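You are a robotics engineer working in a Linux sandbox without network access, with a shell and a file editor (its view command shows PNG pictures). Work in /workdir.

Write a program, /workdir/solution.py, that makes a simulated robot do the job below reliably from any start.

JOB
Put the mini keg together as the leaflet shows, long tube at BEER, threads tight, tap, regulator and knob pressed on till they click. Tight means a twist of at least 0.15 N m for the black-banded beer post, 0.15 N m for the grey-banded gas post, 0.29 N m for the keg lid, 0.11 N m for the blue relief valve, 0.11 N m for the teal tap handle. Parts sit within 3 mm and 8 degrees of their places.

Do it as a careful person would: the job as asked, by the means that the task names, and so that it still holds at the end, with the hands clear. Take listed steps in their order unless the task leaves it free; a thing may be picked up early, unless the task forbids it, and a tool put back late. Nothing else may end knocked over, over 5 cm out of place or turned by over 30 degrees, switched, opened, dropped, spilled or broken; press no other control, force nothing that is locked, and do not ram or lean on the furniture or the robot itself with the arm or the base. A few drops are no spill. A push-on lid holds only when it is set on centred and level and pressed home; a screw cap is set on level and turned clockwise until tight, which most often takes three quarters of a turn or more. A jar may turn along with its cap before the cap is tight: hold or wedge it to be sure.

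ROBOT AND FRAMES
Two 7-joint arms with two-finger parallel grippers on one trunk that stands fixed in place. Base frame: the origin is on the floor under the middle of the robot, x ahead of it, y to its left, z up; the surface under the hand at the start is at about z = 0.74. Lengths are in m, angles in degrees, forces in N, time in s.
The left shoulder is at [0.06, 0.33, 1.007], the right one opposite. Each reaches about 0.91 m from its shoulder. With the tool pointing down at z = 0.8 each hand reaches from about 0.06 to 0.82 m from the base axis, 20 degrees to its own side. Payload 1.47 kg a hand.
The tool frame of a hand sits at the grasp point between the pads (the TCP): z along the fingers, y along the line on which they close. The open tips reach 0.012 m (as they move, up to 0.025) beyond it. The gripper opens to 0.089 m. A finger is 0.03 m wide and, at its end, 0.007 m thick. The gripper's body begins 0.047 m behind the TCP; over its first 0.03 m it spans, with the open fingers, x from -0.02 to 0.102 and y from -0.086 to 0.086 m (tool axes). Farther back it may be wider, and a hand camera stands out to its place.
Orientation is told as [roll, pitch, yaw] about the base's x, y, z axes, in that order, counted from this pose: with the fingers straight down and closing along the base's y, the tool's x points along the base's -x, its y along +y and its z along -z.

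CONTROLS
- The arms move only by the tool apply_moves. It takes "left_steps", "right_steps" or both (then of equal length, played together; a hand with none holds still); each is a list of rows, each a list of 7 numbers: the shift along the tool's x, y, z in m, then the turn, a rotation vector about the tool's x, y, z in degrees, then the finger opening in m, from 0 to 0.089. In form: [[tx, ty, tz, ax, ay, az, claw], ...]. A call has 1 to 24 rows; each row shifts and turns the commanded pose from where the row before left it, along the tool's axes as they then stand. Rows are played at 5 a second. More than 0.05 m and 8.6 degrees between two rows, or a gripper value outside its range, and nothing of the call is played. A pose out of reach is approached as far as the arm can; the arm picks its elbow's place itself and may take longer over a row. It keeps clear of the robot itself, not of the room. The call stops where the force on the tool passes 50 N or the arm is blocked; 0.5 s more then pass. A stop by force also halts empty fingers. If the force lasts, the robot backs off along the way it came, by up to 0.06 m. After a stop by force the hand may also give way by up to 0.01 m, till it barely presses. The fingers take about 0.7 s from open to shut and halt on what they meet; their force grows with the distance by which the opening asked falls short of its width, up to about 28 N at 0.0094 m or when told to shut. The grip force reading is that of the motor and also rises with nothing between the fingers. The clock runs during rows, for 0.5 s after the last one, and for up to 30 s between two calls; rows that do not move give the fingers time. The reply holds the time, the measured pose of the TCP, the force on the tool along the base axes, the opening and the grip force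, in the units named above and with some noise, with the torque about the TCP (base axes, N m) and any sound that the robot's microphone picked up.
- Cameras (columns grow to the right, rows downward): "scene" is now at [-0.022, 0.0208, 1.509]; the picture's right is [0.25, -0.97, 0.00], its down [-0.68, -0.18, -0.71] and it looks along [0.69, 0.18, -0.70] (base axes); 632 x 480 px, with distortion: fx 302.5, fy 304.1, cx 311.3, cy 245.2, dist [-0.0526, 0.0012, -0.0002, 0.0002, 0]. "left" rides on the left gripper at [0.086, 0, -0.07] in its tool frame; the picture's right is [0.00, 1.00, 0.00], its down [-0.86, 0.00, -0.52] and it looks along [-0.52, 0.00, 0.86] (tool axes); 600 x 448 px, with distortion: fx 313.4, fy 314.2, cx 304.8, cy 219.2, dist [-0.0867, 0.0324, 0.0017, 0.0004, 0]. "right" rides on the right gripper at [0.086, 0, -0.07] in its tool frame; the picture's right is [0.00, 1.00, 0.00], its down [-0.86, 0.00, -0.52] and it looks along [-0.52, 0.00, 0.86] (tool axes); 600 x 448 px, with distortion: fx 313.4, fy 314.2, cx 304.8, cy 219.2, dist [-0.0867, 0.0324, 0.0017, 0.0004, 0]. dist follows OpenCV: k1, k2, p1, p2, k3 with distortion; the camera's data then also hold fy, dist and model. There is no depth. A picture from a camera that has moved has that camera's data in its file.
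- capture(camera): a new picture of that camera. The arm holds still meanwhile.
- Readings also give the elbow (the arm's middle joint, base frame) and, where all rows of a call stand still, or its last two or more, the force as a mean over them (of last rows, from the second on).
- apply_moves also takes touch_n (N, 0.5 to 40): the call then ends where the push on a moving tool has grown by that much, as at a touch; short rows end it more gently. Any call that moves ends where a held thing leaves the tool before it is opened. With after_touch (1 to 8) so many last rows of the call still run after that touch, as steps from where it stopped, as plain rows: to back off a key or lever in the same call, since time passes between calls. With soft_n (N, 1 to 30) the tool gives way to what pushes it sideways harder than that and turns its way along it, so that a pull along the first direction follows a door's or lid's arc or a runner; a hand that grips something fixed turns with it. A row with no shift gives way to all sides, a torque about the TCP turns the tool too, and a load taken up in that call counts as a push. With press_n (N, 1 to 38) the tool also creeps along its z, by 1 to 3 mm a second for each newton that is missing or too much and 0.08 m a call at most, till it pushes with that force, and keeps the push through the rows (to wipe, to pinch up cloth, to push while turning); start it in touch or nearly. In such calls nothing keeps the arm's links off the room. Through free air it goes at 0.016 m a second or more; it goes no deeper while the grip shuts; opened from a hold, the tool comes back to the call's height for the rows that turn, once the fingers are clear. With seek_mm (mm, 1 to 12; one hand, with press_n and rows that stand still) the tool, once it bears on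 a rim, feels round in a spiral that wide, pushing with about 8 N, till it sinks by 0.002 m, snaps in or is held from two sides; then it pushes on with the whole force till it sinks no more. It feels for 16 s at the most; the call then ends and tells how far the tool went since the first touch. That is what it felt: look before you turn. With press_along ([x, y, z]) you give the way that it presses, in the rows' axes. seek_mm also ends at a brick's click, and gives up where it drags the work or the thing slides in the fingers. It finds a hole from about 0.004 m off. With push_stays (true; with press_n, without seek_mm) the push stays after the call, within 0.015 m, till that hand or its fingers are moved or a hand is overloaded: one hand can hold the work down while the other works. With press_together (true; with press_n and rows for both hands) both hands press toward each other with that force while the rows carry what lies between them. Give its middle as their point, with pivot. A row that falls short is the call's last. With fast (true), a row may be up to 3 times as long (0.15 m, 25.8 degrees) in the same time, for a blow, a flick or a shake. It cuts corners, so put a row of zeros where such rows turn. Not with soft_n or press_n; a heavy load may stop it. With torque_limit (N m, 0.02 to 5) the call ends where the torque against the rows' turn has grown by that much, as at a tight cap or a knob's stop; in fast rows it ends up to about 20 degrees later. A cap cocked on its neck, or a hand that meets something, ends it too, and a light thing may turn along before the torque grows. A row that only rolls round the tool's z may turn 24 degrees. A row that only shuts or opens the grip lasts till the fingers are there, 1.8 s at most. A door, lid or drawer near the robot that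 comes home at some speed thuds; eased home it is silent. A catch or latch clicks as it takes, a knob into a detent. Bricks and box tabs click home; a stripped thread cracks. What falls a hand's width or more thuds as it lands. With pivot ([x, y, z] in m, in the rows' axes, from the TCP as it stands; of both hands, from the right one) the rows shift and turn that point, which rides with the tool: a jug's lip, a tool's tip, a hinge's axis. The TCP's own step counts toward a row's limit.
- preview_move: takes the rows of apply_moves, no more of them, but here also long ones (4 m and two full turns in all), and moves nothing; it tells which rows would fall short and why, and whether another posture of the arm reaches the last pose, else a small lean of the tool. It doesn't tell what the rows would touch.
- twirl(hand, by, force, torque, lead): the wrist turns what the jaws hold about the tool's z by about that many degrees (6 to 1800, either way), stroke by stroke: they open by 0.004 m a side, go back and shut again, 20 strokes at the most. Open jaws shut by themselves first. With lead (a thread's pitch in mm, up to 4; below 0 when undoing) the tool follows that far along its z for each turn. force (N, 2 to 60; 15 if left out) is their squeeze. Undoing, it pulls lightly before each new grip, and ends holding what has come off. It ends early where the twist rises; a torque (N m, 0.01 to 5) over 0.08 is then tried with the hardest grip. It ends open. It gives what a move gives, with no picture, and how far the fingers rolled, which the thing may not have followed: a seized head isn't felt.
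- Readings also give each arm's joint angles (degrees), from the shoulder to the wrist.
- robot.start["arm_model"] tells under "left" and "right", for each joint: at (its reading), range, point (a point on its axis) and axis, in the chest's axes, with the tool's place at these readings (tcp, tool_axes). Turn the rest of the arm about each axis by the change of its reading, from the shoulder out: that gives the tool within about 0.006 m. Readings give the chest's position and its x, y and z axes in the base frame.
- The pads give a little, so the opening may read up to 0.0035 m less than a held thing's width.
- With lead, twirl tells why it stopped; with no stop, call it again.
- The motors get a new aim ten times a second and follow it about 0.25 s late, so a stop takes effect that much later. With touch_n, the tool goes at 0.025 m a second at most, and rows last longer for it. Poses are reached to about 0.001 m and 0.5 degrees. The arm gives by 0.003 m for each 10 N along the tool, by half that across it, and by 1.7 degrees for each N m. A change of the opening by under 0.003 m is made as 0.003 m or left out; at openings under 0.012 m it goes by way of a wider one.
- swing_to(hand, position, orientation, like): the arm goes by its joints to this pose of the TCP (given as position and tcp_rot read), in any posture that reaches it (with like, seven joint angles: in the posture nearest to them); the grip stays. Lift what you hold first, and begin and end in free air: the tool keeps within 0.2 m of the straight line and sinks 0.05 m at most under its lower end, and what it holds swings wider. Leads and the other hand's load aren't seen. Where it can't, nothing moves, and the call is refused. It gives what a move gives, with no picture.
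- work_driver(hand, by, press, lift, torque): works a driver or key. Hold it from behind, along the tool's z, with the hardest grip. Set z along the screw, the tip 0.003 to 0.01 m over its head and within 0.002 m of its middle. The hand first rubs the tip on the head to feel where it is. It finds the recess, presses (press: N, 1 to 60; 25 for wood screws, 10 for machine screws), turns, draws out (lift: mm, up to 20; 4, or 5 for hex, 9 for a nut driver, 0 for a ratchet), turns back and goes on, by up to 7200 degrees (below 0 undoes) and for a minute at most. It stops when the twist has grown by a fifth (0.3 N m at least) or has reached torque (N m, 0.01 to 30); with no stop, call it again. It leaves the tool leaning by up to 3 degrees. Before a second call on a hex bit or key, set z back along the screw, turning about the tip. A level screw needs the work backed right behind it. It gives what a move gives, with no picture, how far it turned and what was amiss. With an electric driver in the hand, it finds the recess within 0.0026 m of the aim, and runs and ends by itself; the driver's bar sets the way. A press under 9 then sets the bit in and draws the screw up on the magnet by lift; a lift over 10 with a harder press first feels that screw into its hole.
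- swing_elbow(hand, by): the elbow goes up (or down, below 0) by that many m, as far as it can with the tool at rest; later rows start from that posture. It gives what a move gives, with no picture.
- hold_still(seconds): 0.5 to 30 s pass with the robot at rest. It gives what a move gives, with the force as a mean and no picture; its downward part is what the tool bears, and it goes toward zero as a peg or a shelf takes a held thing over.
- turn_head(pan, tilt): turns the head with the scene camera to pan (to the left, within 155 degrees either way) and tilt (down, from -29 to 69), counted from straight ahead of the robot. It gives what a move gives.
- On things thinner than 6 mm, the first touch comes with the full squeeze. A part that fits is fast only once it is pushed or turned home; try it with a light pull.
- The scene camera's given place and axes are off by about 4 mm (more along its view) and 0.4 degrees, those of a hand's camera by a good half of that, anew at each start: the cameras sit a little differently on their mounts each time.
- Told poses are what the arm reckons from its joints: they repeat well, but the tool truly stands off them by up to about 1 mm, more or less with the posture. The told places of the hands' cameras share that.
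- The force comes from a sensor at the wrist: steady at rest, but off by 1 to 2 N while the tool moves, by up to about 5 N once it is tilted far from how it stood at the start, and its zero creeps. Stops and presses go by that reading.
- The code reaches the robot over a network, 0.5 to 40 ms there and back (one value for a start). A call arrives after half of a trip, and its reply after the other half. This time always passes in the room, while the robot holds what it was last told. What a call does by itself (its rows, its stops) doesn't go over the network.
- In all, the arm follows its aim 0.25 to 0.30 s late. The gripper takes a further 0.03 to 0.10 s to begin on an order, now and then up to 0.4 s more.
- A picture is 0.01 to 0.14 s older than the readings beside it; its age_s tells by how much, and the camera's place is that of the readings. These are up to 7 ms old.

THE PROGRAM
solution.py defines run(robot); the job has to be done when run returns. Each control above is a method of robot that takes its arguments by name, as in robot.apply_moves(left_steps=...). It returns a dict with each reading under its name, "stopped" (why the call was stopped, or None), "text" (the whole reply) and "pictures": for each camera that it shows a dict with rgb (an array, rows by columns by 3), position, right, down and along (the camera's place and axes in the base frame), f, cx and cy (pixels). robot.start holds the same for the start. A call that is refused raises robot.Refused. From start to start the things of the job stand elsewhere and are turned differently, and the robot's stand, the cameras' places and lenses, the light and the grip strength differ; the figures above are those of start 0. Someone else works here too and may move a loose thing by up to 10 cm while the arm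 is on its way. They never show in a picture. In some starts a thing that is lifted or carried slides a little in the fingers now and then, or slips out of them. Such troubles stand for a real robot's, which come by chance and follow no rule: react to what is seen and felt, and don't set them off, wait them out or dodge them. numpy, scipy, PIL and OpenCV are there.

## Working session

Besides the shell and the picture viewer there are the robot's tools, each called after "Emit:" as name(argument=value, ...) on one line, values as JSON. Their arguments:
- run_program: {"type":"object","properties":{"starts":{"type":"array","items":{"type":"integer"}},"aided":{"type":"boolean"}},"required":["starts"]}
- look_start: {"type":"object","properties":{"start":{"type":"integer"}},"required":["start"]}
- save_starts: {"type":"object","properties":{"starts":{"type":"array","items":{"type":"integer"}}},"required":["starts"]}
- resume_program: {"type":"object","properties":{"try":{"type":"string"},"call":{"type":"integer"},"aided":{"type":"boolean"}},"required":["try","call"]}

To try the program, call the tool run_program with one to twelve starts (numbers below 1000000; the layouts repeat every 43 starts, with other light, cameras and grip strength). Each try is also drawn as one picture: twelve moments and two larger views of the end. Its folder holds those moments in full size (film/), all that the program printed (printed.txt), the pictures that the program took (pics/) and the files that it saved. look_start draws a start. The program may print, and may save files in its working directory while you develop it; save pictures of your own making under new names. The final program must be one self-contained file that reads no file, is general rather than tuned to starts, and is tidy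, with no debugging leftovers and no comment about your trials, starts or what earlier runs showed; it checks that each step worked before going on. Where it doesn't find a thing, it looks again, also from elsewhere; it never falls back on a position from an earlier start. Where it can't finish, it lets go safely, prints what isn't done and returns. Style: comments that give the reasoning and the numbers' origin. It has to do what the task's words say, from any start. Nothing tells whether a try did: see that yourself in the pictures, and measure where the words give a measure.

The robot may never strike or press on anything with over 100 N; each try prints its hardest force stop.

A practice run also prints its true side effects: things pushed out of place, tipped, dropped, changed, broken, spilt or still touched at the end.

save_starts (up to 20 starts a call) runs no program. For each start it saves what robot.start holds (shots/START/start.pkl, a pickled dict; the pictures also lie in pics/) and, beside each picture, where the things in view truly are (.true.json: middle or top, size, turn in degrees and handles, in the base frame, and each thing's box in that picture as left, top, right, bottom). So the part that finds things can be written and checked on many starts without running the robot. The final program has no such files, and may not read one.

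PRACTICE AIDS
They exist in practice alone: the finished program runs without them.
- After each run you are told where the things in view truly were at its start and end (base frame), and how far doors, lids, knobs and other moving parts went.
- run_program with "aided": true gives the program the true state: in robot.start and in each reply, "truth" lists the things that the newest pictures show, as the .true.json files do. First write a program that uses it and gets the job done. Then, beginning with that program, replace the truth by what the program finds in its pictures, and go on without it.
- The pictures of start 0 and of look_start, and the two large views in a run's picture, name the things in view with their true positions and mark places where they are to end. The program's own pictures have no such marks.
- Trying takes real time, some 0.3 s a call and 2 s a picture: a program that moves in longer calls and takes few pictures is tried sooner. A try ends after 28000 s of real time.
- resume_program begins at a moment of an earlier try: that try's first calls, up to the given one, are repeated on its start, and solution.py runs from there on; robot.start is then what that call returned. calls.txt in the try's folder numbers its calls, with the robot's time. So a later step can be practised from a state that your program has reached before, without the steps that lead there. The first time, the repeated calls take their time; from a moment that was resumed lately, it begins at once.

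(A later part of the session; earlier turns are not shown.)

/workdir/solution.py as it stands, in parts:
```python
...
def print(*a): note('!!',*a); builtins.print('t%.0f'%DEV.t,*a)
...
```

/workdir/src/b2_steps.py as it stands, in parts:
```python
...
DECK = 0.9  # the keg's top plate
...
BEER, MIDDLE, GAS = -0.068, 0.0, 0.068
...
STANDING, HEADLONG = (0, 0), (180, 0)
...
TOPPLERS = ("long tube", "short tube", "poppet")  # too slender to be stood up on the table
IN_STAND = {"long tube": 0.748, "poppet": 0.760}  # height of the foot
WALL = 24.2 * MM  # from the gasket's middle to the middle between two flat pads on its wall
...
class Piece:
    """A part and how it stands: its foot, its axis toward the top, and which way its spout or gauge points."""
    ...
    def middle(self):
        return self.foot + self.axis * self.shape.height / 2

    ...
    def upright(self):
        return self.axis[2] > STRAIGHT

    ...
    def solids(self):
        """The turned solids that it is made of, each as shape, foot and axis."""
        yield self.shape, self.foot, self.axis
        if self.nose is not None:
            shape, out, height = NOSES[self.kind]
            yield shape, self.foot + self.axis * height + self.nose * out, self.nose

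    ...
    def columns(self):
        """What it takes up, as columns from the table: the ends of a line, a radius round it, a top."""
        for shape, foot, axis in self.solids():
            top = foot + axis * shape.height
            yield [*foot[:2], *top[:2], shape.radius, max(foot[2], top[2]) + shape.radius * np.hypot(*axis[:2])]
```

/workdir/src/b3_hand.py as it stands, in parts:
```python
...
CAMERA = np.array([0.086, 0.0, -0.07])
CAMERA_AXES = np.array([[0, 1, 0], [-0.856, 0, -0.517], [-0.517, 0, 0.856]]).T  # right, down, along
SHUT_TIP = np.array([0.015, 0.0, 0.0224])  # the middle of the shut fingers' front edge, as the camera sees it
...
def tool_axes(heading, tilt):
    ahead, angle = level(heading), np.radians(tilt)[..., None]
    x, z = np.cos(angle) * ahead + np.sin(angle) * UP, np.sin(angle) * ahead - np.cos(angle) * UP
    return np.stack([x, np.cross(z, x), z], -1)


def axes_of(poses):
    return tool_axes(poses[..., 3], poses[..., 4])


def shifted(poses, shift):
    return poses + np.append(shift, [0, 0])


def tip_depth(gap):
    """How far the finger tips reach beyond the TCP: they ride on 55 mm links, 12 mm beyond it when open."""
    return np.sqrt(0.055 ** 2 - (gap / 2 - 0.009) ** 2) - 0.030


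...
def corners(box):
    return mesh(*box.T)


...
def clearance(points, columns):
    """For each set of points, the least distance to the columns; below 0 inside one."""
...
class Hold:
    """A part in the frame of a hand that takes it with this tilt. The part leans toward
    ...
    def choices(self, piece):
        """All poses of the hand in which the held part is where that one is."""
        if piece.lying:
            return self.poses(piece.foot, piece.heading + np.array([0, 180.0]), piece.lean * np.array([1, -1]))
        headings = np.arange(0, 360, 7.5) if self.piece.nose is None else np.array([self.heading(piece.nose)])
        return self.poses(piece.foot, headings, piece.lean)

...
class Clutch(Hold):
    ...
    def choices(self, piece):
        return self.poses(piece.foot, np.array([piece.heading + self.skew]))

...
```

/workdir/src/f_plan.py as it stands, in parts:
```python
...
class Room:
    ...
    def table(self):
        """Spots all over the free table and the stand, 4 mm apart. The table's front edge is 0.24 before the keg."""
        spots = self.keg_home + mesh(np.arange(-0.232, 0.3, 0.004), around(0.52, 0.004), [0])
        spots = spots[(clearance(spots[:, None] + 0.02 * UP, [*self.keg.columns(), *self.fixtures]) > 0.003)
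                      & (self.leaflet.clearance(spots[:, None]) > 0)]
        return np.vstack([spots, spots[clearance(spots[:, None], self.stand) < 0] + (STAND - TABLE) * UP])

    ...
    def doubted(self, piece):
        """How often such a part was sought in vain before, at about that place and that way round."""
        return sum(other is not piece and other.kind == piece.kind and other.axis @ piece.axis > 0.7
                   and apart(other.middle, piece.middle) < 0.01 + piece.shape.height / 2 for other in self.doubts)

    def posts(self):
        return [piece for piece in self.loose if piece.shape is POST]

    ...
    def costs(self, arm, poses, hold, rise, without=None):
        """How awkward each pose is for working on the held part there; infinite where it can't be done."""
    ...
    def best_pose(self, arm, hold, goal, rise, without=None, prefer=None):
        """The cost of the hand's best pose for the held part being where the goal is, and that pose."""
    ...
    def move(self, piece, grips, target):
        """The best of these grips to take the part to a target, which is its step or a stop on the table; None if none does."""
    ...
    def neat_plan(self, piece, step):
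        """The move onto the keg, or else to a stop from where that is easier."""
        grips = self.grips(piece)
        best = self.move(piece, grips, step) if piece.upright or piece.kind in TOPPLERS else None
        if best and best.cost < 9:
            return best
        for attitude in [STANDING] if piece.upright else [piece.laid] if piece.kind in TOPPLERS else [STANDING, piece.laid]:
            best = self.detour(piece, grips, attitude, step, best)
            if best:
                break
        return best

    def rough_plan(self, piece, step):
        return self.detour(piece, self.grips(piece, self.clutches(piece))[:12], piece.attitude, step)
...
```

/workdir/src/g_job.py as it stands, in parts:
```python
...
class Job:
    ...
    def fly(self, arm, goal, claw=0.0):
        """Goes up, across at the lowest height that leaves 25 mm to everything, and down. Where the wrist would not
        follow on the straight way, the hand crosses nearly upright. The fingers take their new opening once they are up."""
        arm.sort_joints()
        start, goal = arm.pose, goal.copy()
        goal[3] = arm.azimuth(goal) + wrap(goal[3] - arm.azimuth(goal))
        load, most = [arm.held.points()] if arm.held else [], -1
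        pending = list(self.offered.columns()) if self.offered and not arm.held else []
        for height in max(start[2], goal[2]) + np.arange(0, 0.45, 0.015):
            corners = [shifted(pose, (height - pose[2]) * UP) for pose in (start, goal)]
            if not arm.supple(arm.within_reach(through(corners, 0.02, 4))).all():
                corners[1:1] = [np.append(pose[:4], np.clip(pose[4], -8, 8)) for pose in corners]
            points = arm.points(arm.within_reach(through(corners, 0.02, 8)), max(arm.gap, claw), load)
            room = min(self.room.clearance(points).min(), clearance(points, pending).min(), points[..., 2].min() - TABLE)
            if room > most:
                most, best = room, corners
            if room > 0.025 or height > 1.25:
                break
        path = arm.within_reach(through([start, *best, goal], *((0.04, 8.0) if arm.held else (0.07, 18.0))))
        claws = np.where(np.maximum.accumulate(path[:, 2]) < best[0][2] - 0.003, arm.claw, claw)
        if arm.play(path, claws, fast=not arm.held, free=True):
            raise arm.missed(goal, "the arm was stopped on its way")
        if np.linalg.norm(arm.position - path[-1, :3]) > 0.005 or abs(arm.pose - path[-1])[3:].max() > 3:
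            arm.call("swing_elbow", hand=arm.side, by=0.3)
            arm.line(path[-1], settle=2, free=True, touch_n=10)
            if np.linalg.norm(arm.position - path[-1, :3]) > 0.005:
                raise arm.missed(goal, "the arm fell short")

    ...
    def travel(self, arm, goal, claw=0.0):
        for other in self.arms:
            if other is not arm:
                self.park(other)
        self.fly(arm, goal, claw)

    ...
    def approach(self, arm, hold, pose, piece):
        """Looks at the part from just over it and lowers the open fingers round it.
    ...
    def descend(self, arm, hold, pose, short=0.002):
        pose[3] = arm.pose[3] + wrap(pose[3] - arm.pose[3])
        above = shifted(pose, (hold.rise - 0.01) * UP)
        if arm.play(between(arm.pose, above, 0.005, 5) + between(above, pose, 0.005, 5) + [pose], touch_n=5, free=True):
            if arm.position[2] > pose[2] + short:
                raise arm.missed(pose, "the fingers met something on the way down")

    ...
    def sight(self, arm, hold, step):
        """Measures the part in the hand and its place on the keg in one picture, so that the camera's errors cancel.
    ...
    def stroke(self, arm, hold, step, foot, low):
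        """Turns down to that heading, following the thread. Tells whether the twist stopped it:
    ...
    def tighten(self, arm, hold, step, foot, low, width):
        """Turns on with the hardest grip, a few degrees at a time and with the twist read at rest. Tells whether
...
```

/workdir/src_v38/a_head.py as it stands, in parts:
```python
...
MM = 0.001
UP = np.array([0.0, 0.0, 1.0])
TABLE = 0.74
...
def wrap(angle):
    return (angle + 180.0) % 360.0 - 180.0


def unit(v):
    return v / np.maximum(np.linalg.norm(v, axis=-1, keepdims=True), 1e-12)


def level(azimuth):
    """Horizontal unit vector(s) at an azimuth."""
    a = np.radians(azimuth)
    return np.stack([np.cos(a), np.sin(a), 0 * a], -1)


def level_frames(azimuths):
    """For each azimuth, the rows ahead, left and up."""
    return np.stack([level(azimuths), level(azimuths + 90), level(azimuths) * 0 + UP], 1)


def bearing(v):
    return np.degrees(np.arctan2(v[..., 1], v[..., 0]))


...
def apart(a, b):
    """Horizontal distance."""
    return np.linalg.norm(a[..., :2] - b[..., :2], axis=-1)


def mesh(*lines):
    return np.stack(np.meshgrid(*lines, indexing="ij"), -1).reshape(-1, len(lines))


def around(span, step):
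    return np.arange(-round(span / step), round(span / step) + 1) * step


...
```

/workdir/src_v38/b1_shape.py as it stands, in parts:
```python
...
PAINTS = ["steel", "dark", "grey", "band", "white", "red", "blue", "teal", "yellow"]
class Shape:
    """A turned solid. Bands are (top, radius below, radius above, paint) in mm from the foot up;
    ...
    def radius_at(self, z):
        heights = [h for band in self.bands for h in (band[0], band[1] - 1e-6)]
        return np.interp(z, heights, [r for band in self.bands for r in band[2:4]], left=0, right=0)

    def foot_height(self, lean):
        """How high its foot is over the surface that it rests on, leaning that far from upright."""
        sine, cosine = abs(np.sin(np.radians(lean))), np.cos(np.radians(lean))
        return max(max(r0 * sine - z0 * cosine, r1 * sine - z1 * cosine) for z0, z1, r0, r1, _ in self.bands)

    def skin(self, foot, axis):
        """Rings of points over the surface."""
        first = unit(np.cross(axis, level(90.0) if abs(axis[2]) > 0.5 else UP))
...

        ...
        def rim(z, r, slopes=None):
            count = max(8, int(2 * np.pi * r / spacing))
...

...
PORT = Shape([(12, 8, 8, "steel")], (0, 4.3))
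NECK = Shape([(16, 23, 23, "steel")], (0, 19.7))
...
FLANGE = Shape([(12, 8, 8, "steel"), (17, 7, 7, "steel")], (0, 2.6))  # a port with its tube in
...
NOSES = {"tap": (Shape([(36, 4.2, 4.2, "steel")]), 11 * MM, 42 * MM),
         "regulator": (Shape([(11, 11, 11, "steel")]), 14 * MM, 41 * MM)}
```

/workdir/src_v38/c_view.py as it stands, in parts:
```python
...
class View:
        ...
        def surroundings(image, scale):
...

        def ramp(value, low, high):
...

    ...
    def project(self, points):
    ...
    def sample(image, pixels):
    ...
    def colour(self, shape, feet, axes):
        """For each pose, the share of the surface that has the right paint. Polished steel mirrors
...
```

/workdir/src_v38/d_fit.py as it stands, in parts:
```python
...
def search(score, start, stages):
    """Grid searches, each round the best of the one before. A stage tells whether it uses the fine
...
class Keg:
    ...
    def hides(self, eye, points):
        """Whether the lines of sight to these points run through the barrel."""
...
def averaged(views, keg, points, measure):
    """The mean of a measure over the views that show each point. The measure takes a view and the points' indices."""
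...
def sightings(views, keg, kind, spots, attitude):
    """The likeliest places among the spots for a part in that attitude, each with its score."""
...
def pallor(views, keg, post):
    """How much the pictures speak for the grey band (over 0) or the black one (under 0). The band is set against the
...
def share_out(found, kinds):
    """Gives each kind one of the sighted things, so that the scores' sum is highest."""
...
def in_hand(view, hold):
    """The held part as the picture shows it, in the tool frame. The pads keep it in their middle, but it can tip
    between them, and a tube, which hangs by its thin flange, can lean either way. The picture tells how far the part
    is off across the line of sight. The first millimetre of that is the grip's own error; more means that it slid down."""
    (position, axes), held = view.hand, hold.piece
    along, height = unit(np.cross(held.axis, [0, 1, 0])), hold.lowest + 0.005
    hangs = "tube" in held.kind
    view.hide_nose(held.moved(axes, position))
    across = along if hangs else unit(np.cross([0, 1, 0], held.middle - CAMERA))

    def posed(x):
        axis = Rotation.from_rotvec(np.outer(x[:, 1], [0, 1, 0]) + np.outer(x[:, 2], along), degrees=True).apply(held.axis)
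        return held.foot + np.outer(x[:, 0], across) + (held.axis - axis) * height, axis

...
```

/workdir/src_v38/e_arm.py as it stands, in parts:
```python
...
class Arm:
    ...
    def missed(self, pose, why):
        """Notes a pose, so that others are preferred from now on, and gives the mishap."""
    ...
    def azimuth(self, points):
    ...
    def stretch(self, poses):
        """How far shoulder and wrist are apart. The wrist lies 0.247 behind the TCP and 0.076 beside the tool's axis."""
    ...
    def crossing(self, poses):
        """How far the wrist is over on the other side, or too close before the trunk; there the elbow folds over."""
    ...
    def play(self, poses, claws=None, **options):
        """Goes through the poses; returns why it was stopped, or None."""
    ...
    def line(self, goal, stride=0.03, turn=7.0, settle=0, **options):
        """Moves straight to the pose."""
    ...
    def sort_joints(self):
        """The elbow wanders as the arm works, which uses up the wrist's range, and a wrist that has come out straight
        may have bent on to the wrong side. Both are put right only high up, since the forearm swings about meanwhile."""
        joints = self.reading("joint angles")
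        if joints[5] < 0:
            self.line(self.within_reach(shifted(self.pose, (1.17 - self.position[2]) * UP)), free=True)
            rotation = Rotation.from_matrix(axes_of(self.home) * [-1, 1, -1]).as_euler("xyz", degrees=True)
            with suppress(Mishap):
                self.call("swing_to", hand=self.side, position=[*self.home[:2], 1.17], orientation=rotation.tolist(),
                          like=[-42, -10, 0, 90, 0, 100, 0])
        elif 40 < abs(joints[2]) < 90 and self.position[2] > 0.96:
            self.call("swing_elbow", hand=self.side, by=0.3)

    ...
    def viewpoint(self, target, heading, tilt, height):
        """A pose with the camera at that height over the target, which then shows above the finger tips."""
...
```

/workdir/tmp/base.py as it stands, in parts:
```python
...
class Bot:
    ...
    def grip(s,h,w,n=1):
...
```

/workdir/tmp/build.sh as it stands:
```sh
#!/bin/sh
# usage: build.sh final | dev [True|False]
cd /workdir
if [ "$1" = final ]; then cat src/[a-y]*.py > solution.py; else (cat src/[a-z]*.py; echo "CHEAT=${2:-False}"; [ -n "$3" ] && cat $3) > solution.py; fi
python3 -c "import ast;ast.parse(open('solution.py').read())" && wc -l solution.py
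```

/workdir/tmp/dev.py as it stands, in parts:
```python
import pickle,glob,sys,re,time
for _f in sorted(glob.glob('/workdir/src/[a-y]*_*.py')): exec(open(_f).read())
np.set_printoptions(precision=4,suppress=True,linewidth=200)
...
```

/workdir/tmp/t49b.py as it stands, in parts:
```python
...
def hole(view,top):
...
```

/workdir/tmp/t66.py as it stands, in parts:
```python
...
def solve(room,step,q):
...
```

```bash
cd /workdir; cp -r src src_v39; awk 'length>120{print FILENAME":"FNR": "length}' src/[a-y]*.py | awk -F: '{print $1}' | uniq -c; for f in src/b1_shape.py src/b2_steps.py src/b3_hand.py src/c_view.py src/d_fit.py; do awk 'length>120{print FNR"|"$0}' $f | sed "1i## $f"; done
```

```text
      2 src/b1_shape.py
      4 src/b2_steps.py
      5 src/b3_hand.py
      8 src/c_view.py
     23 src/d_fit.py
      7 src/e_arm.py
     18 src/f_plan.py
     23 src/g_job.py
## src/b1_shape.py
117|POST = Shape([(18, 12.9, 12.9, "steel"), (25, 10.8, 10.8, "band"), (37, 9.7, 9.7, "steel"), (40, 9.7, 8, "steel")], (7, 3))
131|    "handle": Shape([(10, 10.5, 10.5, "teal"), (45, 10.5, 13, "teal"), (51.5, 13, 12.3, "teal"), (55, 12.3, 7.5, "teal")],
## src/b2_steps.py
38|LYING = {"long tube": (14, 121), "short tube": (14, 15), "poppet": (12.5, -2), "gas post": (25, 1.5), "beer post": (25, 1.5),
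39|         "lid": (58, 1.5), "valve": (21, 1.5), "tap": (31.6, 1), "regulator": (38.7, 15), "handle": (25, 12), "knob": (28, 1.5)}
56|    """Feet, axes and noses of a part at rest. A place is the point of the surface under its middle, and the heading it leans toward."""
118|        return Piece(self.kind, turn @ self.foot + shift, turn @ self.axis, None if self.nose is None else turn @ self.nose)
## src/b3_hand.py
57|    """Points over the hand's surface, closer together than what it can meet there is wide: a part, or at the tips the keg's rim."""
94|            # A tilted pad takes the part near its lower corner: 15 mm over that, the axis is as far from its side as from its tip.
96|            ahead, corner = way * tool_axes(0.0, tilt)[0], np.array([-0.015 * way, WALL * shape.ring, tip_depth(self.width)])
105|                                                           (tips @ up).min() - shape.radius / 6 + shape.foot_height(lean), offset])
133|        self.piece = Piece(piece.kind, np.array([piece.foot[0], self.piece.foot[1], piece.foot[2]]), unit(piece.axis * [1, 0, 1]), piece.nose)
## src/c_view.py
18|            np.array(picture["position"], float), np.column_stack([picture["right"], picture["down"], picture["along"]]))
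24|        maps = cv2.initUndistortRectifyMap(lens, np.array(picture.get("dist", np.zeros(5))), None, lens, size, cv2.CV_32F)
64|        light, (red, blue) = self.light - surroundings(self.light, 45), np.moveaxis(self.tint - self.cast, 2, 0).astype(np.float32)
69|        return np.stack([plain * ramp(light, -1.8, -1.3), dark, np.maximum(plain, ramp(light, -0.2, -0.6) * ramp(red, 0.35, 0.25)),
73|                         ramp(woody - wood, 0.5, 1.2) * ramp(light, -0.25, 0.05) * ramp(red, 0.42, 0.3)]).astype(np.float32)
81|        noses = [shape.skin(foot, axis) for shape, foot, axis in piece.solids() if axis is piece.nose and axis @ unit(self.position - foot) > 0.2]
113|        """For each set of points on lines: how well the picture's edges follow them (-1 to 1), and the share in view."""
134|        for index, frames, (_, _, points, normals, paints) in self.frames(shape, feet, np.broadcast_to(axes, feet.shape), False):
## src/d_fit.py
31|    points = SHUT_TIP + np.vstack([mesh([0], [-6.2, 6.2], np.arange(-13, 0, 2)), mesh([0], [-5.5, -4, -2.5, 2.5, 4, 5.5], [0])]) * MM
35|        return sum(view.follows(view.hand[0] + (points + shifts[:, None]) @ view.hand[1].T, tangents @ view.hand[1].T, fine, True)[0]
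45|    LABELS = np.vstack([mesh(around(0.011, 1.1 * MM), around(0.019, 1.2 * MM), [0]) + [-0.04, side * 0.055, 0] for side in (-1, 1)])
63|        for site, radius, top in ((BEER, PORT.radius, DECK + FLANGE.height), (MIDDLE, NECK.radius, DECK + NECK.height), (GAS, PORT.radius, DECK + FLANGE.height)):
70|        return Piece(step.kind, self.site(step.site, height), UP, level(self.place[2] + 180) if step.kind in NOSES else None)
77|        return spots[(apart(spots, middle) < 0.094) & (gaps > margin) & (clearance(spots[:, None] + 0.006 * UP, self.columns()) > min(margin, 0))]
92|        """Finds the barrel anywhere on the table in front of the robot, in the head's picture. Tells whether it was seen."""
113|        pixels = view.project(self.site(MIDDLE, DECK, places)[:, None] + self.LABELS[::every] @ level_frames(places[:, 2]))
131|            (True, (3 * step * MM, step * MM), (3 * step * MM, step * MM), (min(turn, 3 * step), step)) for step in (0.45, 0.12)])
140|        return np.median(np.vstack([view.sample(view.tint, at)[view.sample(view.open, at) > 0.9] for view, at in zip(views, pixels)]), 0)
179|        """Finds it about there, by where its pale sheet borders on wood: by the tints just inside and outside its edges."""
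249|    paint = averaged(views, keg, feet + 0.8 * shape.height * axes, lambda view, near: view.colour(shape, feet[near], axes[near]))
264|    """A standing part the way up that a close picture shows. Its foot has a rim that its top lacks: that of its bore or its stem."""
282|        rings = view.project(foot + np.array([POST.radius_at(z) * level(around(80, 10)) + z * UP for z in (0.022, 0.031)]) @ frame)
283|        if fit > 0.36 and view.sample(view.open, rings).mean() > 0.95 and not keg.hides(view.position, post.middle[None])[0]:
295|        same = [index for index, other in enumerate(things) if clearance(core[None], other.columns())[0] < piece.shape.radius / 2]
312|    """The part as it stands on its place, or None. It has to show in outline and paint, and about as well as what it covers.
313|    A tube shows by the hole, which it narrows from some 40 to 19 square millimetres; a poppet by its white cap over that hole."""
346|    is off across the line of sight. The first millimetre of that is the grip's own error; more means that it slid down."""
354|        axis = Rotation.from_rotvec(np.outer(x[:, 1], [0, 1, 0]) + np.outer(x[:, 2], along), degrees=True).apply(held.axis)
364|        return fit * (seen if hangs else np.minimum(seen / 0.6, 1)) - 0.02 * (abs(x[:, 0]) / 0.002 + np.hypot(x[:, 1], x[:, 2]).clip(0, 12) / 2)
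366|    best, fit = search(score, np.zeros(3), [(False, *coarse), (True, *[(min(span, step), step / 3) for span, step in coarse])])
373|        foot += along * (best[0] - slide * downward) * sideways / (sideways ** 2 + 0.1) - held.axis * slide - across * best[0]
```

```bash
cd /workdir; for f in src/e_arm.py src/f_plan.py src/g_job.py; do awk 'length>120{print FNR"|"$0}' $f | sed "1i## $f"; done
```

```text
## src/e_arm.py
50|        """Whether the fingers stand at that width, or on anything. The pads give, and a hexagon is 4 mm wider over its corners."""
62|        """How far shoulder and wrist are apart. The wrist lies 0.247 behind the TCP and 0.076 beside the tool's axis."""
78|            forearm = tool_axes(bearing(span), 90 - 12.7 + np.degrees(np.arcsin(span[..., 2] / length) - corner))[..., 2]
112|        return np.hstack([hand] + [spine + 0.045 * (across * np.sin(a) - UP * np.cos(a)) for a in (-1.4, -0.7, 0, 0.7, 1.4)])
167|        # The arm gives by 0.3 mm a newton along the tool and by half that across it, so the aim lies beyond the reading.
177|        fast = self.line(shifted(down, 0.01 * UP), 1.25 * MM, touch_n=5) is not None and self.position[2] < height + 0.004
188|        may have bent on to the wrong side. Both are put right only high up, since the forearm swings about meanwhile."""
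## src/f_plan.py
40|        """A weight for a sighting: less for a fallen part, and less toward the neighbouring kits and under the leaflet."""
57|        for post, kind in zip(posts, ["beer post", "gas post"] if len(posts) > 1 or posts and posts[0].pallor < 0 else ["gas post"]):
91|                           + 15 * (0.33 - stretch[able]).clip(0) + 15 * arm.crossing(poses[able]).clip(0) + 6 * missed[able])
112|                poses = hold.choices(piece) if shift is None else hold.poses(piece.foot, bearing(shift) + np.array([-90, 90]))
129|                yield 1 + abs(tilt) / 60, Hold(kind, tilt, (width, lowest), way * 90 + roll if nosed else None, way * lean)
136|                    yield abs(tilt) / (2 if kind == "gasket" else 15), Hold(kind, tilt, None, turn)  # a tilted pad misses its low wall
150|        for tilt, skew, share in mesh([0, -15, 15, 30, 45, 60], skews, shares) if piece.shape.ring or not piece.upright else ():
156|        """The holds and arms that get at the part where it is, cheapest first, each with the least that a move with it costs."""
167|        """The best of these grips to take the part to a target, which is its step or a stop on the table; None if none does."""
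176|            elif goal.lying and abs(goal.lean - piece.lean) > 20:  # the fingers reach lower than it does; it falls the last few millimetres
181|        return best and best._replace(pick=self.best_pose(best.arm, best.hold, piece, best.hold.rise, piece, best.place[3])[1])
203|        """The next move for a part, or None. One that could not be taken as it was seen may lean on something; so the rough way is tried in turn."""
214|        for attitude in [STANDING] if piece.upright else [piece.laid] if piece.kind in TOPPLERS else [STANDING, piece.laid]:
241|        neck, width = Piece("lid", self.keg.site(MIDDLE, DECK)), 2 * (NECK if self.keg.tops[MIDDLE][0] is NECK else SHAPES["lid"]).radius
246|            if np.linalg.norm(shift) > 0.008 and self.clearance(outline + shift * np.linspace(0.2, 1, 5)[:, None, None], keg=False).min() >= gap:
263|                moves = list(filter(None, (self.move(other, grips, stop) for stop in self.stops(other, other.attitude))))
279|        """The arm and the hold that turn a part on the keg in the fewest strokes, the present ones if they are nearly as good."""
282|            return 360 / max(high - low - 40, 1) + abs(pair[1].tilt) / 4 + 0.6 * (pair[1] is not hold) + 0.6 * (pair[0] is not arm)
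## src/g_job.py
6|SWEEPS = [((0.15, 0.13), (0.13, 0.34), (-0.01, 0.34), (-0.04, 0.1)), ((0.22, 0.02), (0.2, 0.25), (0.03, 0.46), (-0.13, 0.2))]
26|            self.room.loose = [piece for piece in self.room.loose if any(step.kind == piece.kind for step in self.steps)]
78|        follow on the straight way, the hand crosses nearly upright. The fingers take their new opening once they are up."""
89|            room = min(self.room.clearance(points).min(), clearance(points, pending).min(), points[..., 2].min() - TABLE)
152|        """Each hand looks at the keg from three sides, which also tells how its camera sits, and over its half of the table."""
180|            self.travel(arm, arm.viewpoint(self.keg.site(MIDDLE, TABLE) + [ahead, aside * arm.sign, 0], 0.0, 22.0, 0.38))
224|            found += sightings(views, self.keg, kind, spots * [1, 1, 0] + IN_STAND[kind] * UP if kind in IN_STAND else spots, STANDING)
229|        self.room.loose = share_out([(piece.score / (1 + bool(self.room.doubted(piece))), piece) for _, piece in found if piece.score > 0.14], wanted)
232|                post.pallor = pallor(views, self.keg, post) + sum(old.pallor for old in known if apart(old.middle, post.middle) < 0.015)
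240|            self.travel(arm, arm.viewpoint(target, *((arm.azimuth(target) - 140 * arm.sign, -12.0, 0.15) if aslant else (0.0, 20.0, height))))
313|        turned, moved = wrap(found.heading - piece.heading) * (piece.lying or piece.nose is not None), apart(found.middle, piece.middle)
319|        self.descend(arm, hold, hold.poses(piece.foot, np.array([heading]), hold.tilt - pose[4])[0], 0.005 if piece.lying else 0.002)
328|        rivals = [pair for attitude in attitudes * free for pair in sightings([view], self.keg, piece.kind, spots, attitude)]
374|        """Puts the carried part down where it came from, unless that was on the keg or the hand, as it now holds it, does not get there."""
425|        its high side and slide outward till they, 14 mm thick, go down beside the neck. Tells whether it then lies flat."""
439|        aside = axes_of(pose) @ np.cross(sight, [0, 1, 0]) * (min(self.keg.tops[step.site][0].radius, 0.023) + max(hold.piece.shape.radius, 0.014))
460|        for attempt, miss in enumerate([np.zeros(3)] * 2 + list(2.5 * MM * level(np.array([0, 180, 90, 270.0]) + heading))):
484|            if entered and step.kind == "gas post":  # the beer post goes over this port too, but its thread does not take
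501|            # A push would tip these in the fingers, so they only peck. Once the tip is in, they go down along their own axis.
503|                arm.play([shifted(arm.pose, (over[2] - 0.003 - arm.pose[2]) * UP)] + [shifted(over, peck - 0.003 * UP)] * 2, free=True)
533|            if not any(self.approach(better, grip, grip.poses(piece.foot, np.array([heading]))[0], piece) for _ in range(2)):
540|        """Turns the part clockwise stroke by stroke, fast and with a light grip until the twist rises, and then tight."""
557|            if self.stroke(arm, hold, step, foot, low) and arm.pose[3] > low + 15 and self.tighten(arm, hold, step, foot, low, width):
```

```bash
cd /workdir; cat > tmp/e2.py <<'EOF'
def rep(f, table):
    f='/workdir/src/'+f; L=open(f).read().split('\n')
    for key in sorted(table, key=lambda k: -(k if isinstance(k,int) else k[0])):
        a,b=(key,key) if isinstance(key,int) else key
        L[a-1:b]=table[key].strip('\n').split('\n')
    open(f,'w').write('\n'.join(L))

rep('b1_shape.py',{
117:'''
POST = Shape([(18, 12.9, 12.9, "steel"), (25, 10.8, 10.8, "band"), (37, 9.7, 9.7, "steel"), (40, 9.7, 8, "steel")],
             (7, 3))''',
(131,132):'''
    "handle": Shape([(10, 10.5, 10.5, "teal"), (45, 10.5, 13, "teal"), (51.5, 13, 12.3, "teal"),
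                     (55, 12.3, 7.5, "teal")], (4.5, 0)),'''})

rep('b2_steps.py',{
(38,39):'''
LYING = {"long tube": (14, 121), "short tube": (14, 15), "poppet": (12.5, -2), "gas post": (25, 1.5),
         "beer post": (25, 1.5), "lid": (58, 1.5), "valve": (21, 1.5), "tap": (31.6, 1), "regulator": (38.7, 15),
         "handle": (25, 12), "knob": (28, 1.5)}''',
56:'''
    """Feet, axes and noses of a part at rest. A place is the point of the surface under its middle,
    and the heading it leans toward."""''',
118:'''
        nose = None if self.nose is None else turn @ self.nose
        return Piece(self.kind, turn @ self.foot + shift, turn @ self.axis, nose)'''})

rep('b3_hand.py',{
57:'''
    """Points over the hand's surface, closer together than what it can meet there is wide:
    a part, or at the tips the keg's rim."""''',
94:'''
            # A tilted pad takes the part near its lower corner: 15 mm over that, the axis is
            # as far from the pad's side as from its tip.''',
96:'''
            ahead = way * tool_axes(0.0, tilt)[0]
            corner = np.array([-0.015 * way, WALL * shape.ring, tip_depth(self.width)])''',
(104,105):'''
            height = (tips @ up).min() - shape.radius / 6 + shape.foot_height(lean)
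            foot = np.linalg.solve([axis, up, [0, 1, 0]], [(tips @ axis).min() - self.lowest, height, offset])''',
133:'''
        foot = np.array([piece.foot[0], self.piece.foot[1], piece.foot[2]])
        self.piece = Piece(piece.kind, foot, unit(piece.axis * [1, 0, 1]), piece.nose)'''})

rep('c_view.py',{
(16,18):'''
        if hand:  # a hand camera's told place is up to 3 mm at odds with the told TCP, by which the arm is steered
            position, axes = hand[0] + hand[1] @ CAMERA, hand[1] @ CAMERA_AXES
        else:
            position = np.array(picture["position"], float)
            axes = np.column_stack([picture["right"], picture["down"], picture["along"]])''',
(23,24):'''
        size, distortion = picture["rgb"].shape[1::-1], np.array(picture.get("dist", np.zeros(5)))
        maps = cv2.initUndistortRectifyMap(lens, distortion, None, lens, size, cv2.CV_32F)''',
64:'''
        light = self.light - surroundings(self.light, 45)
        red, blue = np.moveaxis(self.tint - self.cast, 2, 0).astype(np.float32)''',
(69,73):'''
        paints = {"steel": plain * ramp(light, -1.8, -1.3),
                  "dark": dark,
                  "grey": np.maximum(plain, ramp(light, -0.2, -0.6) * ramp(red, 0.35, 0.25)),
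                  "band": np.maximum(pale, dark),
                  "white": plain * ramp(light, -0.2, 0.15),
                  "red": ramp(red, 0.55, 0.75),
                  "blue": ramp(blue, 0.3, 0.55) * ramp(red, -0.15, -0.4),
                  "teal": ramp(red, -0.3, -0.6) * ramp(abs(blue - 0.1), 0.45, 0.25),
                  "yellow": ramp(woody - wood, 0.5, 1.2) * ramp(light, -0.25, 0.05) * ramp(red, 0.42, 0.3)}
        return np.stack([paints[name] for name in PAINTS]).astype(np.float32)''',
81:'''
        noses = [shape.skin(foot, axis) for shape, foot, axis in piece.solids()
                 if axis is piece.nose and axis @ unit(self.position - foot) > 0.2]''',
113:'''
        """For each set of points on lines: how well the picture's edges follow them (-1 to 1), and the share seen."""''',
(133,134):'''
        (height, width), axes = self.open.shape, np.broadcast_to(axes, feet.shape)
        for index, frames, (_, _, points, normals, paints) in self.frames(shape, feet, axes, False):'''})

rep('d_fit.py',{
31:'''
    sides, front = mesh([0], [-6.2, 6.2], np.arange(-13, 0, 2)), mesh([0], [-5.5, -4, -2.5, 2.5, 4, 5.5], [0])
    points = SHUT_TIP + np.vstack([sides, front]) * MM''',
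(34,36):'''
    def follows(view, shifts, fine):
        position, axes = view.hand
        return view.follows(position + (points + shifts[:, None]) @ axes.T, tangents @ axes.T, fine, True)[0]

    def score(shifts, fine):
        return sum(follows(view, shifts, fine) for view in views)''',
45:'''
    LABELS = np.vstack([mesh(around(0.011, 1.1 * MM), around(0.019, 1.2 * MM), [0]) + [-0.04, side * 0.055, 0]
                        for side in (-1, 1)])''',
(63,64):'''
        for site, shape in ((BEER, PORT), (MIDDLE, NECK), (GAS, PORT)):
            top = DECK + (FLANGE if shape is PORT else shape).height
            yield [*self.site(site, 0)[:2], *self.site(site, 0)[:2], shape.radius, top]''',
70:'''
        nose = level(self.place[2] + 180) if step.kind in NOSES else None
        return Piece(step.kind, self.site(step.site, height), UP, nose)''',
77:'''
        free = clearance(spots[:, None] + 0.006 * UP, self.columns()) > min(margin, 0)
        return spots[(apart(spots, middle) < 0.094) & (gaps > margin) & free]''',
92:'''
        """Finds the barrel anywhere on the table before the robot, in the head's picture. Tells whether it is seen."""''',
113:'''
        offsets = self.LABELS[::every] @ level_frames(places[:, 2])
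        pixels = view.project(self.site(MIDDLE, DECK, places)[:, None] + offsets)''',
(130,131):'''
        stages = [(False, (span, 1.5 * MM), (span, 1.5 * MM), (turn, 1.5))]
        stages += [(True, *[(3 * step * MM, step * MM)] * 2, (min(turn, 3 * step), step)) for step in (0.45, 0.12)]
        place, fit = search(score, self.place, stages)''',
140:'''
        tints = [view.sample(view.tint, at)[view.sample(view.open, at) > 0.9] for view, at in zip(views, pixels)]
        return np.median(np.vstack(tints), 0)''',
179:'''
        """Finds it about there, by where its pale sheet borders on wood: by the tints on both sides of its edges."""''',
249:'''
    tops = feet + 0.8 * shape.height * axes
    paint = averaged(views, keg, tops, lambda view, near: view.colour(shape, feet[near], axes[near]))''',
264:'''
    """A standing part the way up that a close picture shows. Its foot has a rim that its top lacks:
    that of its bore or its stem."""''',
(282,283):'''
        arcs = np.array([POST.radius_at(z) * level(around(80, 10)) + z * UP for z in (0.022, 0.031)])
        rings, hidden = view.project(foot + arcs @ frame), keg.hides(view.position, post.middle[None])[0]
        if fit > 0.36 and view.sample(view.open, rings).mean() > 0.95 and not hidden:''',
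295:'''
        same = [index for index, other in enumerate(things)
                if clearance(core[None], other.columns())[0] < piece.shape.radius / 2]''',
(312,313):'''
    """The part as it stands on its place, or None. It has to show in outline and paint, and about as well
    as what it covers. A tube shows by the hole, which it narrows from some 40 to 19 square millimetres;
    a poppet by its white cap over that hole."""''',
(344,346):'''
    """The held part as the picture shows it, in the tool frame. The pads keep it in their middle, but it can tip
    between them, and a tube, which hangs by its thin flange, can lean either way. The picture tells how far the
    part is off across the line of sight. The first millimetre of that is the grip's own error; more means that
    it slid down."""''',
354:'''
        tips = np.outer(x[:, 1], [0, 1, 0]) + np.outer(x[:, 2], along)
        axis = Rotation.from_rotvec(tips, degrees=True).apply(held.axis)''',
364:'''
        unlikely = abs(x[:, 0]) / 0.002 + np.hypot(x[:, 1], x[:, 2]).clip(0, 12) / 2
        return fit * (seen if hangs else np.minimum(seen / 0.6, 1)) - 0.02 * unlikely''',
366:'''
    close = [(min(span, step), step / 3) for span, step in coarse]
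    best, fit = search(score, np.zeros(3), [(False, *coarse), (True, *close)])''',
373:'''
        offset = (best[0] - slide * downward) * sideways / (sideways ** 2 + 0.1)
        foot += along * offset - held.axis * slide - across * best[0]'''})

rep('e_arm.py',{
50:'''
        """Whether the fingers stand at that width, or on anything. The pads give, and a hexagon is
        4 mm wider over its corners."""''',
62:'''
        """How far shoulder and wrist are apart. The wrist lies 0.247 behind the TCP and 0.076 beside its axis."""''',
78:'''
            rise = np.degrees(np.arcsin(span[..., 2] / length) - corner)
            forearm = tool_axes(bearing(span), 90 - 12.7 + rise)[..., 2]''',
112:'''
        underside = [spine + 0.045 * (across * np.sin(a) - UP * np.cos(a)) for a in (-1.4, -0.7, 0, 0.7, 1.4)]
        return np.hstack([hand, *underside])''',
167:'''
        # The arm gives by 0.3 mm a newton along the tool and by half that across it, so the aim lies farther on.''',
177:'''
        stopped = self.line(shifted(down, 0.01 * UP), 1.25 * MM, touch_n=5)
        fast = stopped is not None and self.position[2] < height + 0.004''',
(187,188):'''
        """The elbow wanders as the arm works, which uses up the wrist's range, and a wrist that has
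        come out straight may have bent on to the wrong side. Both are put right only high up, since
        the forearm swings about meanwhile."""'''})

rep('f_plan.py',{
40:'''
        """A weight for a sighting: less for a fallen part, and less toward the neighbouring kits and the leaflet."""''',
57:'''
        lone_pale = len(posts) == 1 and posts[0].pallor >= 0
        for post, kind in zip(posts, ["gas post"] if lone_pale else ["beer post", "gas post"]):''',
91:'''
                           + 15 * (0.33 - stretch[able]).clip(0) + 15 * arm.crossing(poses[able]).clip(0)
                           + 6 * missed[able])''',
112:'''
                if shift is None:
                    poses = hold.choices(piece)
                else:
                    poses = hold.poses(piece.foot, bearing(shift) + np.array([-90, 90]))''',
129:'''
                turn = way * 90 + roll if nosed else None
                yield 1 + abs(tilt) / 60, Hold(kind, tilt, (width, lowest), turn, way * lean)''',
136:'''
                    # A tilted pad misses the gasket's low wall.
                    yield abs(tilt) / (2 if kind == "gasket" else 15), Hold(kind, tilt, None, turn)''',
150:'''
        tilts = [0, -15, 15, 30, 45, 60] if piece.shape.ring or not piece.upright else []
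        for tilt, skew, share in mesh(tilts, skews, shares):''',
156:'''
        """The holds and arms that get at the part where it is, cheapest first, each with the least a move costs."""''',
167:'''
        """The best of these grips to take the part to a target, its step or a stop on the table, or None."""''',
(176,177):'''
            elif goal.lying and abs(goal.lean - piece.lean) > 20:
                # The fingers reach lower than it does; it falls the last few millimetres.
                goal = goal.moved(np.eye(3), (0.018 if piece.kind in TOPPLERS and piece.lean > 90 else 0.009) * UP)''',
181:'''
        if best:
            _, pick = self.best_pose(best.arm, best.hold, piece, best.hold.rise, piece, best.place[3])
            best = best._replace(pick=pick)
        return best''',
203:'''
        """The next move for a part, or None. One that could not be taken as it was seen may lean
        on something; so the rough way is tried in turn."""''',
214:'''
        attitudes = [STANDING] if piece.upright else [piece.laid] if piece.kind in TOPPLERS else [STANDING, piece.laid]
        for attitude in attitudes:''',
241:'''
        neck = Piece("lid", self.keg.site(MIDDLE, DECK))
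        width = 2 * self.keg.tops[MIDDLE][0].radius if self.keg.tops[MIDDLE][0] is NECK else 2 * neck.shape.radius''',
246:'''
            swept = outline + shift * np.linspace(0.2, 1, 5)[:, None, None]
            if np.linalg.norm(shift) > 0.008 and self.clearance(swept, keg=False).min() >= gap:''',
(262,263):'''
                grips, stops = self.grips(other), self.stops(other, other.attitude)
                moves = list(filter(None, (self.move(other, grips, stop) for stop in stops)))''',
279:'''
        """The arm and hold that turn a part on the keg in the fewest strokes; the present ones if nearly as good."""''',
282:'''
            changes = (pair[0] is not arm) + (pair[1] is not hold)
            return 360 / max(high - low - 40, 1) + abs(pair[1].tilt) / 4 + 0.6 * changes'''})

rep('g_job.py',{
6:'''
SWEEPS = [((0.15, 0.13), (0.13, 0.34), (-0.01, 0.34), (-0.04, 0.1)),
          ((0.22, 0.02), (0.2, 0.25), (0.03, 0.46), (-0.13, 0.2))]''',
26:'''
            self.room.loose = [piece for piece in self.room.loose if piece.kind in (step.kind for step in self.steps)]''',
(77,78):'''
        """Goes up, across at the lowest height that leaves 25 mm to everything, and down. Where the wrist
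        would not follow on the straight way, the hand crosses nearly upright. The fingers take their new
        opening once they are up."""''',
89:'''
            room = min(*self.room.clearance(points), *clearance(points, pending), points[..., 2].min() - TABLE)''',
152:'''
        """Each hand looks at the keg from three sides, which also tells how its camera sits,
        and over its half of the table."""''',
180:'''
            target = self.keg.site(MIDDLE, TABLE) + [ahead, aside * arm.sign, 0]
            self.travel(arm, arm.viewpoint(target, 0.0, 22.0, 0.38))''',
224:'''
            standing = spots * [1, 1, 0] + IN_STAND[kind] * UP if kind in IN_STAND else spots
            found += sightings(views, self.keg, kind, standing, STANDING)''',
229:'''
        plain = [piece for _, piece in found if piece.score > 0.14]
        ranked = [(piece.score / (2 if self.room.doubted(piece) else 1), piece) for piece in plain]
        self.room.loose = share_out(ranked, wanted)''',
232:'''
                before = sum(old.pallor for old in known if apart(old.middle, post.middle) < 0.015)
                post.pallor = before + pallor(views, self.keg, post)''',
(239,240):'''
            target = self.keg.site(MIDDLE, DECK + 0.03)
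            if aslant:
                self.travel(arm, arm.viewpoint(target, arm.azimuth(target) - 140 * arm.sign, -12.0, 0.15))
            else:
                self.travel(arm, arm.viewpoint(target, 0.0, 20.0, 0.2 + (arm.held.shape.height if arm.held else 0)))''',
313:'''
        turned = wrap(found.heading - piece.heading) * (piece.lying or piece.nose is not None)
        moved = apart(found.middle, piece.middle)''',
(317,319):'''
        pose = hold.poses(piece.foot, np.array([arm.pose[3] + turned]), hold.tilt - pose[4])[0]
        # The fingers may come to rest on a rim or a neighbour and still reach a lying part's middle.
        self.descend(arm, hold, pose, 0.005 if piece.lying else 0.002)''',
328:'''
        rivals = [pair for attitude in attitudes * free
                  for pair in sightings([view], self.keg, piece.kind, spots, attitude)]''',
374:'''
        """Puts the carried part down where it came from, unless that was on the keg or the hand,
        as it now holds it, does not get there."""''',
(424,425):'''
        """The gasket drops the last 14 mm and may stick on the neck. The finger tips press on its high side and
        slide outward till they, 14 mm thick, go down beside the neck. Tells whether it then lies flat."""''',
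439:'''
        distance = min(self.keg.tops[step.site][0].radius, 0.023) + max(hold.piece.shape.radius, 0.014)
        aside = axes_of(pose) @ np.cross(sight, [0, 1, 0]) * distance''',
460:'''
        misses = [np.zeros(3)] * 2 + list(2.5 * MM * level(np.array([0, 180, 90, 270.0]) + heading))
        for attempt, miss in enumerate(misses):''',
484:'''
            if entered and step.kind == "gas post":  # the beer post goes over this port too, but does not screw on''',
501:'''
            # A push would tip these in the fingers, so they only peck. Once the tip is in, they go down
            # along their own axis.''',
503:'''
                raised = shifted(arm.pose, (over[2] - 0.003 - arm.pose[2]) * UP)
                arm.play([raised] + [shifted(over, peck - 0.003 * UP)] * 2, free=True)''',
533:'''
            poses = (grip.poses(piece.foot, np.array([heading]))[0] for _ in range(2))
            if not any(self.approach(better, grip, pose, piece) for pose in poses):''',
540:'''
        """Turns the part clockwise stroke by stroke: fast and with a light grip until the twist rises, then tight."""''',
557:'''
            snug = self.stroke(arm, hold, step, foot, low) and arm.pose[3] > low + 15
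            if snug and self.tighten(arm, hold, step, foot, low, width):'''})
EOF
python3 tmp/e2.py; awk 'length>120{print FILENAME":"FNR": "$0}' src/[a-y]*.py; sh tmp/build.sh final; git diff --no-index --stat src_v39 src | tail -1; git diff --no-index -U1 src_v39 src | grep -v '^index\|^diff\|^---' | grep '^-' | awk 'length<=121'
```

```text
2217 solution.pybash: git: command not found
bash: git: command not found
```

```bash
cd /workdir; diff -r src_v39 src | grep '^<' | awk 'length<=122'; python3 -m pyflakes solution.py 2>&1 | head; python3 - <<'EOF'
import ast,re
s=open('/workdir/solution.py').read(); t=ast.parse(s)
names=[n.name for n in ast.walk(t) if isinstance(n,(ast.FunctionDef,ast.ClassDef))]+[x.id for n in t.body if isinstance(n,ast.Assign) for y in n.targets for x in ast.walk(y) if isinstance(x,ast.Name)]
print([n for n in names if len(re.findall(r'\b%s\b'%n,s))<2])
# undefined names, roughly
import builtins,symtable
def walk(tb,G):
    for sy in tb.get_symbols():
        if sy.is_global() and sy.is_referenced() and sy.get_name() not in G and not hasattr(builtins,sy.get_name()): print('undefined',tb.get_name(),sy.get_name())
        if tb.get_type()=='function' and sy.is_local() and sy.is_assigned() and not sy.is_referenced() and sy.get_name()!='_' and not any(sy.get_name() in [q.get_name() for q in c.get_symbols()] for c in allc(tb)): print('unused',tb.get_name(),sy.get_name())
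    for c in tb.get_children(): walk(c,G)
def allc(tb):
    for c in tb.get_children():
        yield c; yield from allc(c)
tb=symtable.symtable(s,'s','exec'); walk(tb,{x.get_name() for x in tb.get_symbols() if x.is_assigned() or x.is_imported() or x.is_namespace()})
EOF
(time python3 tmp/t40.py all 037_start46 037_start47) 2>&1 | tail -18; timeout 200 python3 tmp/t66.py 0 14
```

```text
<                     (4.5, 0)),
<             foot = np.linalg.solve([axis, up, [0, 1, 0]], [(tips @ axis).min() - self.lowest,
<         # A hand camera's told place is up to 3 mm at odds with the told TCP, by which the arm is steered.
<         position, axes = (hand[0] + hand[1] @ CAMERA, hand[1] @ CAMERA_AXES) if hand else (
<         size = picture["rgb"].shape[1::-1]
<                          np.maximum(pale, dark), plain * ramp(light, -0.2, 0.15),
<                          ramp(red, 0.55, 0.75), ramp(blue, 0.3, 0.55) * ramp(red, -0.15, -0.4),
<                          ramp(red, -0.3, -0.6) * ramp(abs(blue - 0.1), 0.45, 0.25),
<         height, width = self.open.shape
<                    for view in views)
<             yield [*self.site(site, 0)[:2], *self.site(site, 0)[:2], radius, top]
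<         place, fit = search(score, self.place, [(False, (span, 1.5 * MM), (span, 1.5 * MM), (turn, 1.5))] + [
<     between them, and a tube, which hangs by its thin flange, can lean either way. The picture tells how far the part
<         """The elbow wanders as the arm works, which uses up the wrist's range, and a wrist that has come out straight
<                 grips = self.grips(other)
<         """Goes up, across at the lowest height that leaves 25 mm to everything, and down. Where the wrist would not
<             target, height = self.keg.site(MIDDLE, DECK + 0.03), 0.2 + (arm.held.shape.height if arm.held else 0)
<         heading = arm.pose[3] + turned
<         """The gasket drops the last 14 mm and may stick on the neck. The finger tips press on
python3.13: No module named pyflakes
[]
unused skin ring
unused hand_points spacing
unused paints paints
unused cast points
unused share_out core
unused points spine
unused points across
unused best_pose free
unused survey spots
unused confirm spots
long tube 2 score min 0.43 med 0.44 err med 0.7 max 0.9  [-1. -1.]
short tube 2 score min 0.39 med 0.42 err med 0.9 max 0.9  [-1. -1.]
poppet 5 score min 0.47 med 0.52 err med 0.9 max 1.4  [-1. -1. -1. -1. -1.]
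gas post 4 score min 0.45 med 0.46 err med 0.5 max 0.6  [-1. -1. -1. -1.]
beer post 5 score min 0.19 med 0.45 err med 0.9 max 1.2  [-1. -1. -1. -1. -1.]
gasket 2 score min 0.51 med 0.56 err med 0.8 max 0.9  [-1. -1.]
lid 3 score min 0.37 med 0.45 err med 0.5 max 0.6  [-1. -1. -1.]
valve 4 score min 0.56 med 0.61 err med 0.6 max 1.1  [-1. -1. -1. -1.]
tap 2 score min 0.25 med 0.31 err med 0.7 max 0.8 [ 1. -2.] [-1. -1.]
regulator 2 score min 0.38 med 0.38 err med 0.5 max 0.5 [0. 1.] [-1. -1.]
handle 3 score min 0.45 med 0.55 err med 0.6 max 1.8  [-1. -1. -1.]
knob 2 score min 0.39 med 0.44 err med 1.1 max 1.2  [-1. -1.]

real	0m4.918s
user	0m4.913s
sys	0m0.293s
OK   0 st 27 valve keg [0.55 0.  ] at [ 0.041 -0.15 ] r 0.155 h -97 lean 38 r13/6.3* r0/1.7 3s
FAIL 1 st 15 gasket keg [0.55 0.05] at [-0.174 -0.037] r 0.178 h -129 lean 21 r-15/29.6C270* l0/29.0C270* l0/29.0C270* l0/29.0C270* l0/29.0C270* l0/29.0C270* l0/29.0C270* l0/29.0C270* 8s
OK   2 st 26 poppet keg [0.65 0.  ] at [0.069 0.218] r 0.229 h 68 lean 180 l150/9.7* l55/2.8 1s
OK   3 st 25 short tube keg [0.55 0.  ] at [0.124 0.236] r 0.267 h 172 lean 85 l-85/8.2* l50/3.9 1s
OK   4 st 23 knob keg [0.55 0.  ] at [-0.114 -0.198] r 0.229 h 63 lean 90 r-90/7.1* l65/7.1* l0/2.0 3s
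OK   5 st 21 regulator keg [0.55 0.1 ] at [ 0.144 -0.322] r 0.353 h 84 lean 94 r64/6.3* l0/0.7 2s
FAIL 6 st 14 gasket keg [0.55 0.  ] at [-0.163  0.059] r 0.174 h -134 lean 21 r-15/29.9C270* r0/29.8C270* l0/29.0C270* r0/29.2C90* l0/29.1C270* l0/29.0C270* l0/29.0C270* l0/29.0C270* 8s
OK   7 st 30 valve keg [0.55 0.1 ] at [-0.009 -0.124] r 0.124 h -64 lean 180 r-120/9.9* l62/8.3* l-5/1.8 3s
OK   8 st 23 gas post keg [0.55 0.  ] at [-0.078  0.151] r 0.170 h 87 lean 92 l62/6.2* l0/0.8 2s
OK   9 st 13 handle keg [0.6  0.05] at [-0.14  -0.043] r 0.147 h -30 lean 87 r-112/7.5* l52/6.7* l5/1.0 2s
OK   10 st 24 knob keg [0.55 0.  ] at [-0.165 -0.152] r 0.224 h -57 lean 90 r55/7.8* l-5/2.7 2s
OK   11 st 4 short tube keg [0.55 0.  ] at [0.114 0.149] r 0.188 h -176 lean 180 l-120/9.3* l50/3.6 1s
OK   12 st 19 poppet keg [ 0.55 -0.1 ] at [0.06  0.113] r 0.128 h -119 lean 90 l45/18.1C0* l65/3.2 1s
OK   13 st 28 handle keg [ 0.55 -0.1 ] at [-0.163  0.061] r 0.174 h -19 lean 87 r-87/6.6* l62/5.6* r0/0.6 3s
```

```bash
cd /workdir; sh tmp/build.sh dev False; df -h /workdir | tail -1; du -sh runs
```

```text
2380 solution.py
/dev/vda        252G   14G   68G  17% /
13G	runs
```

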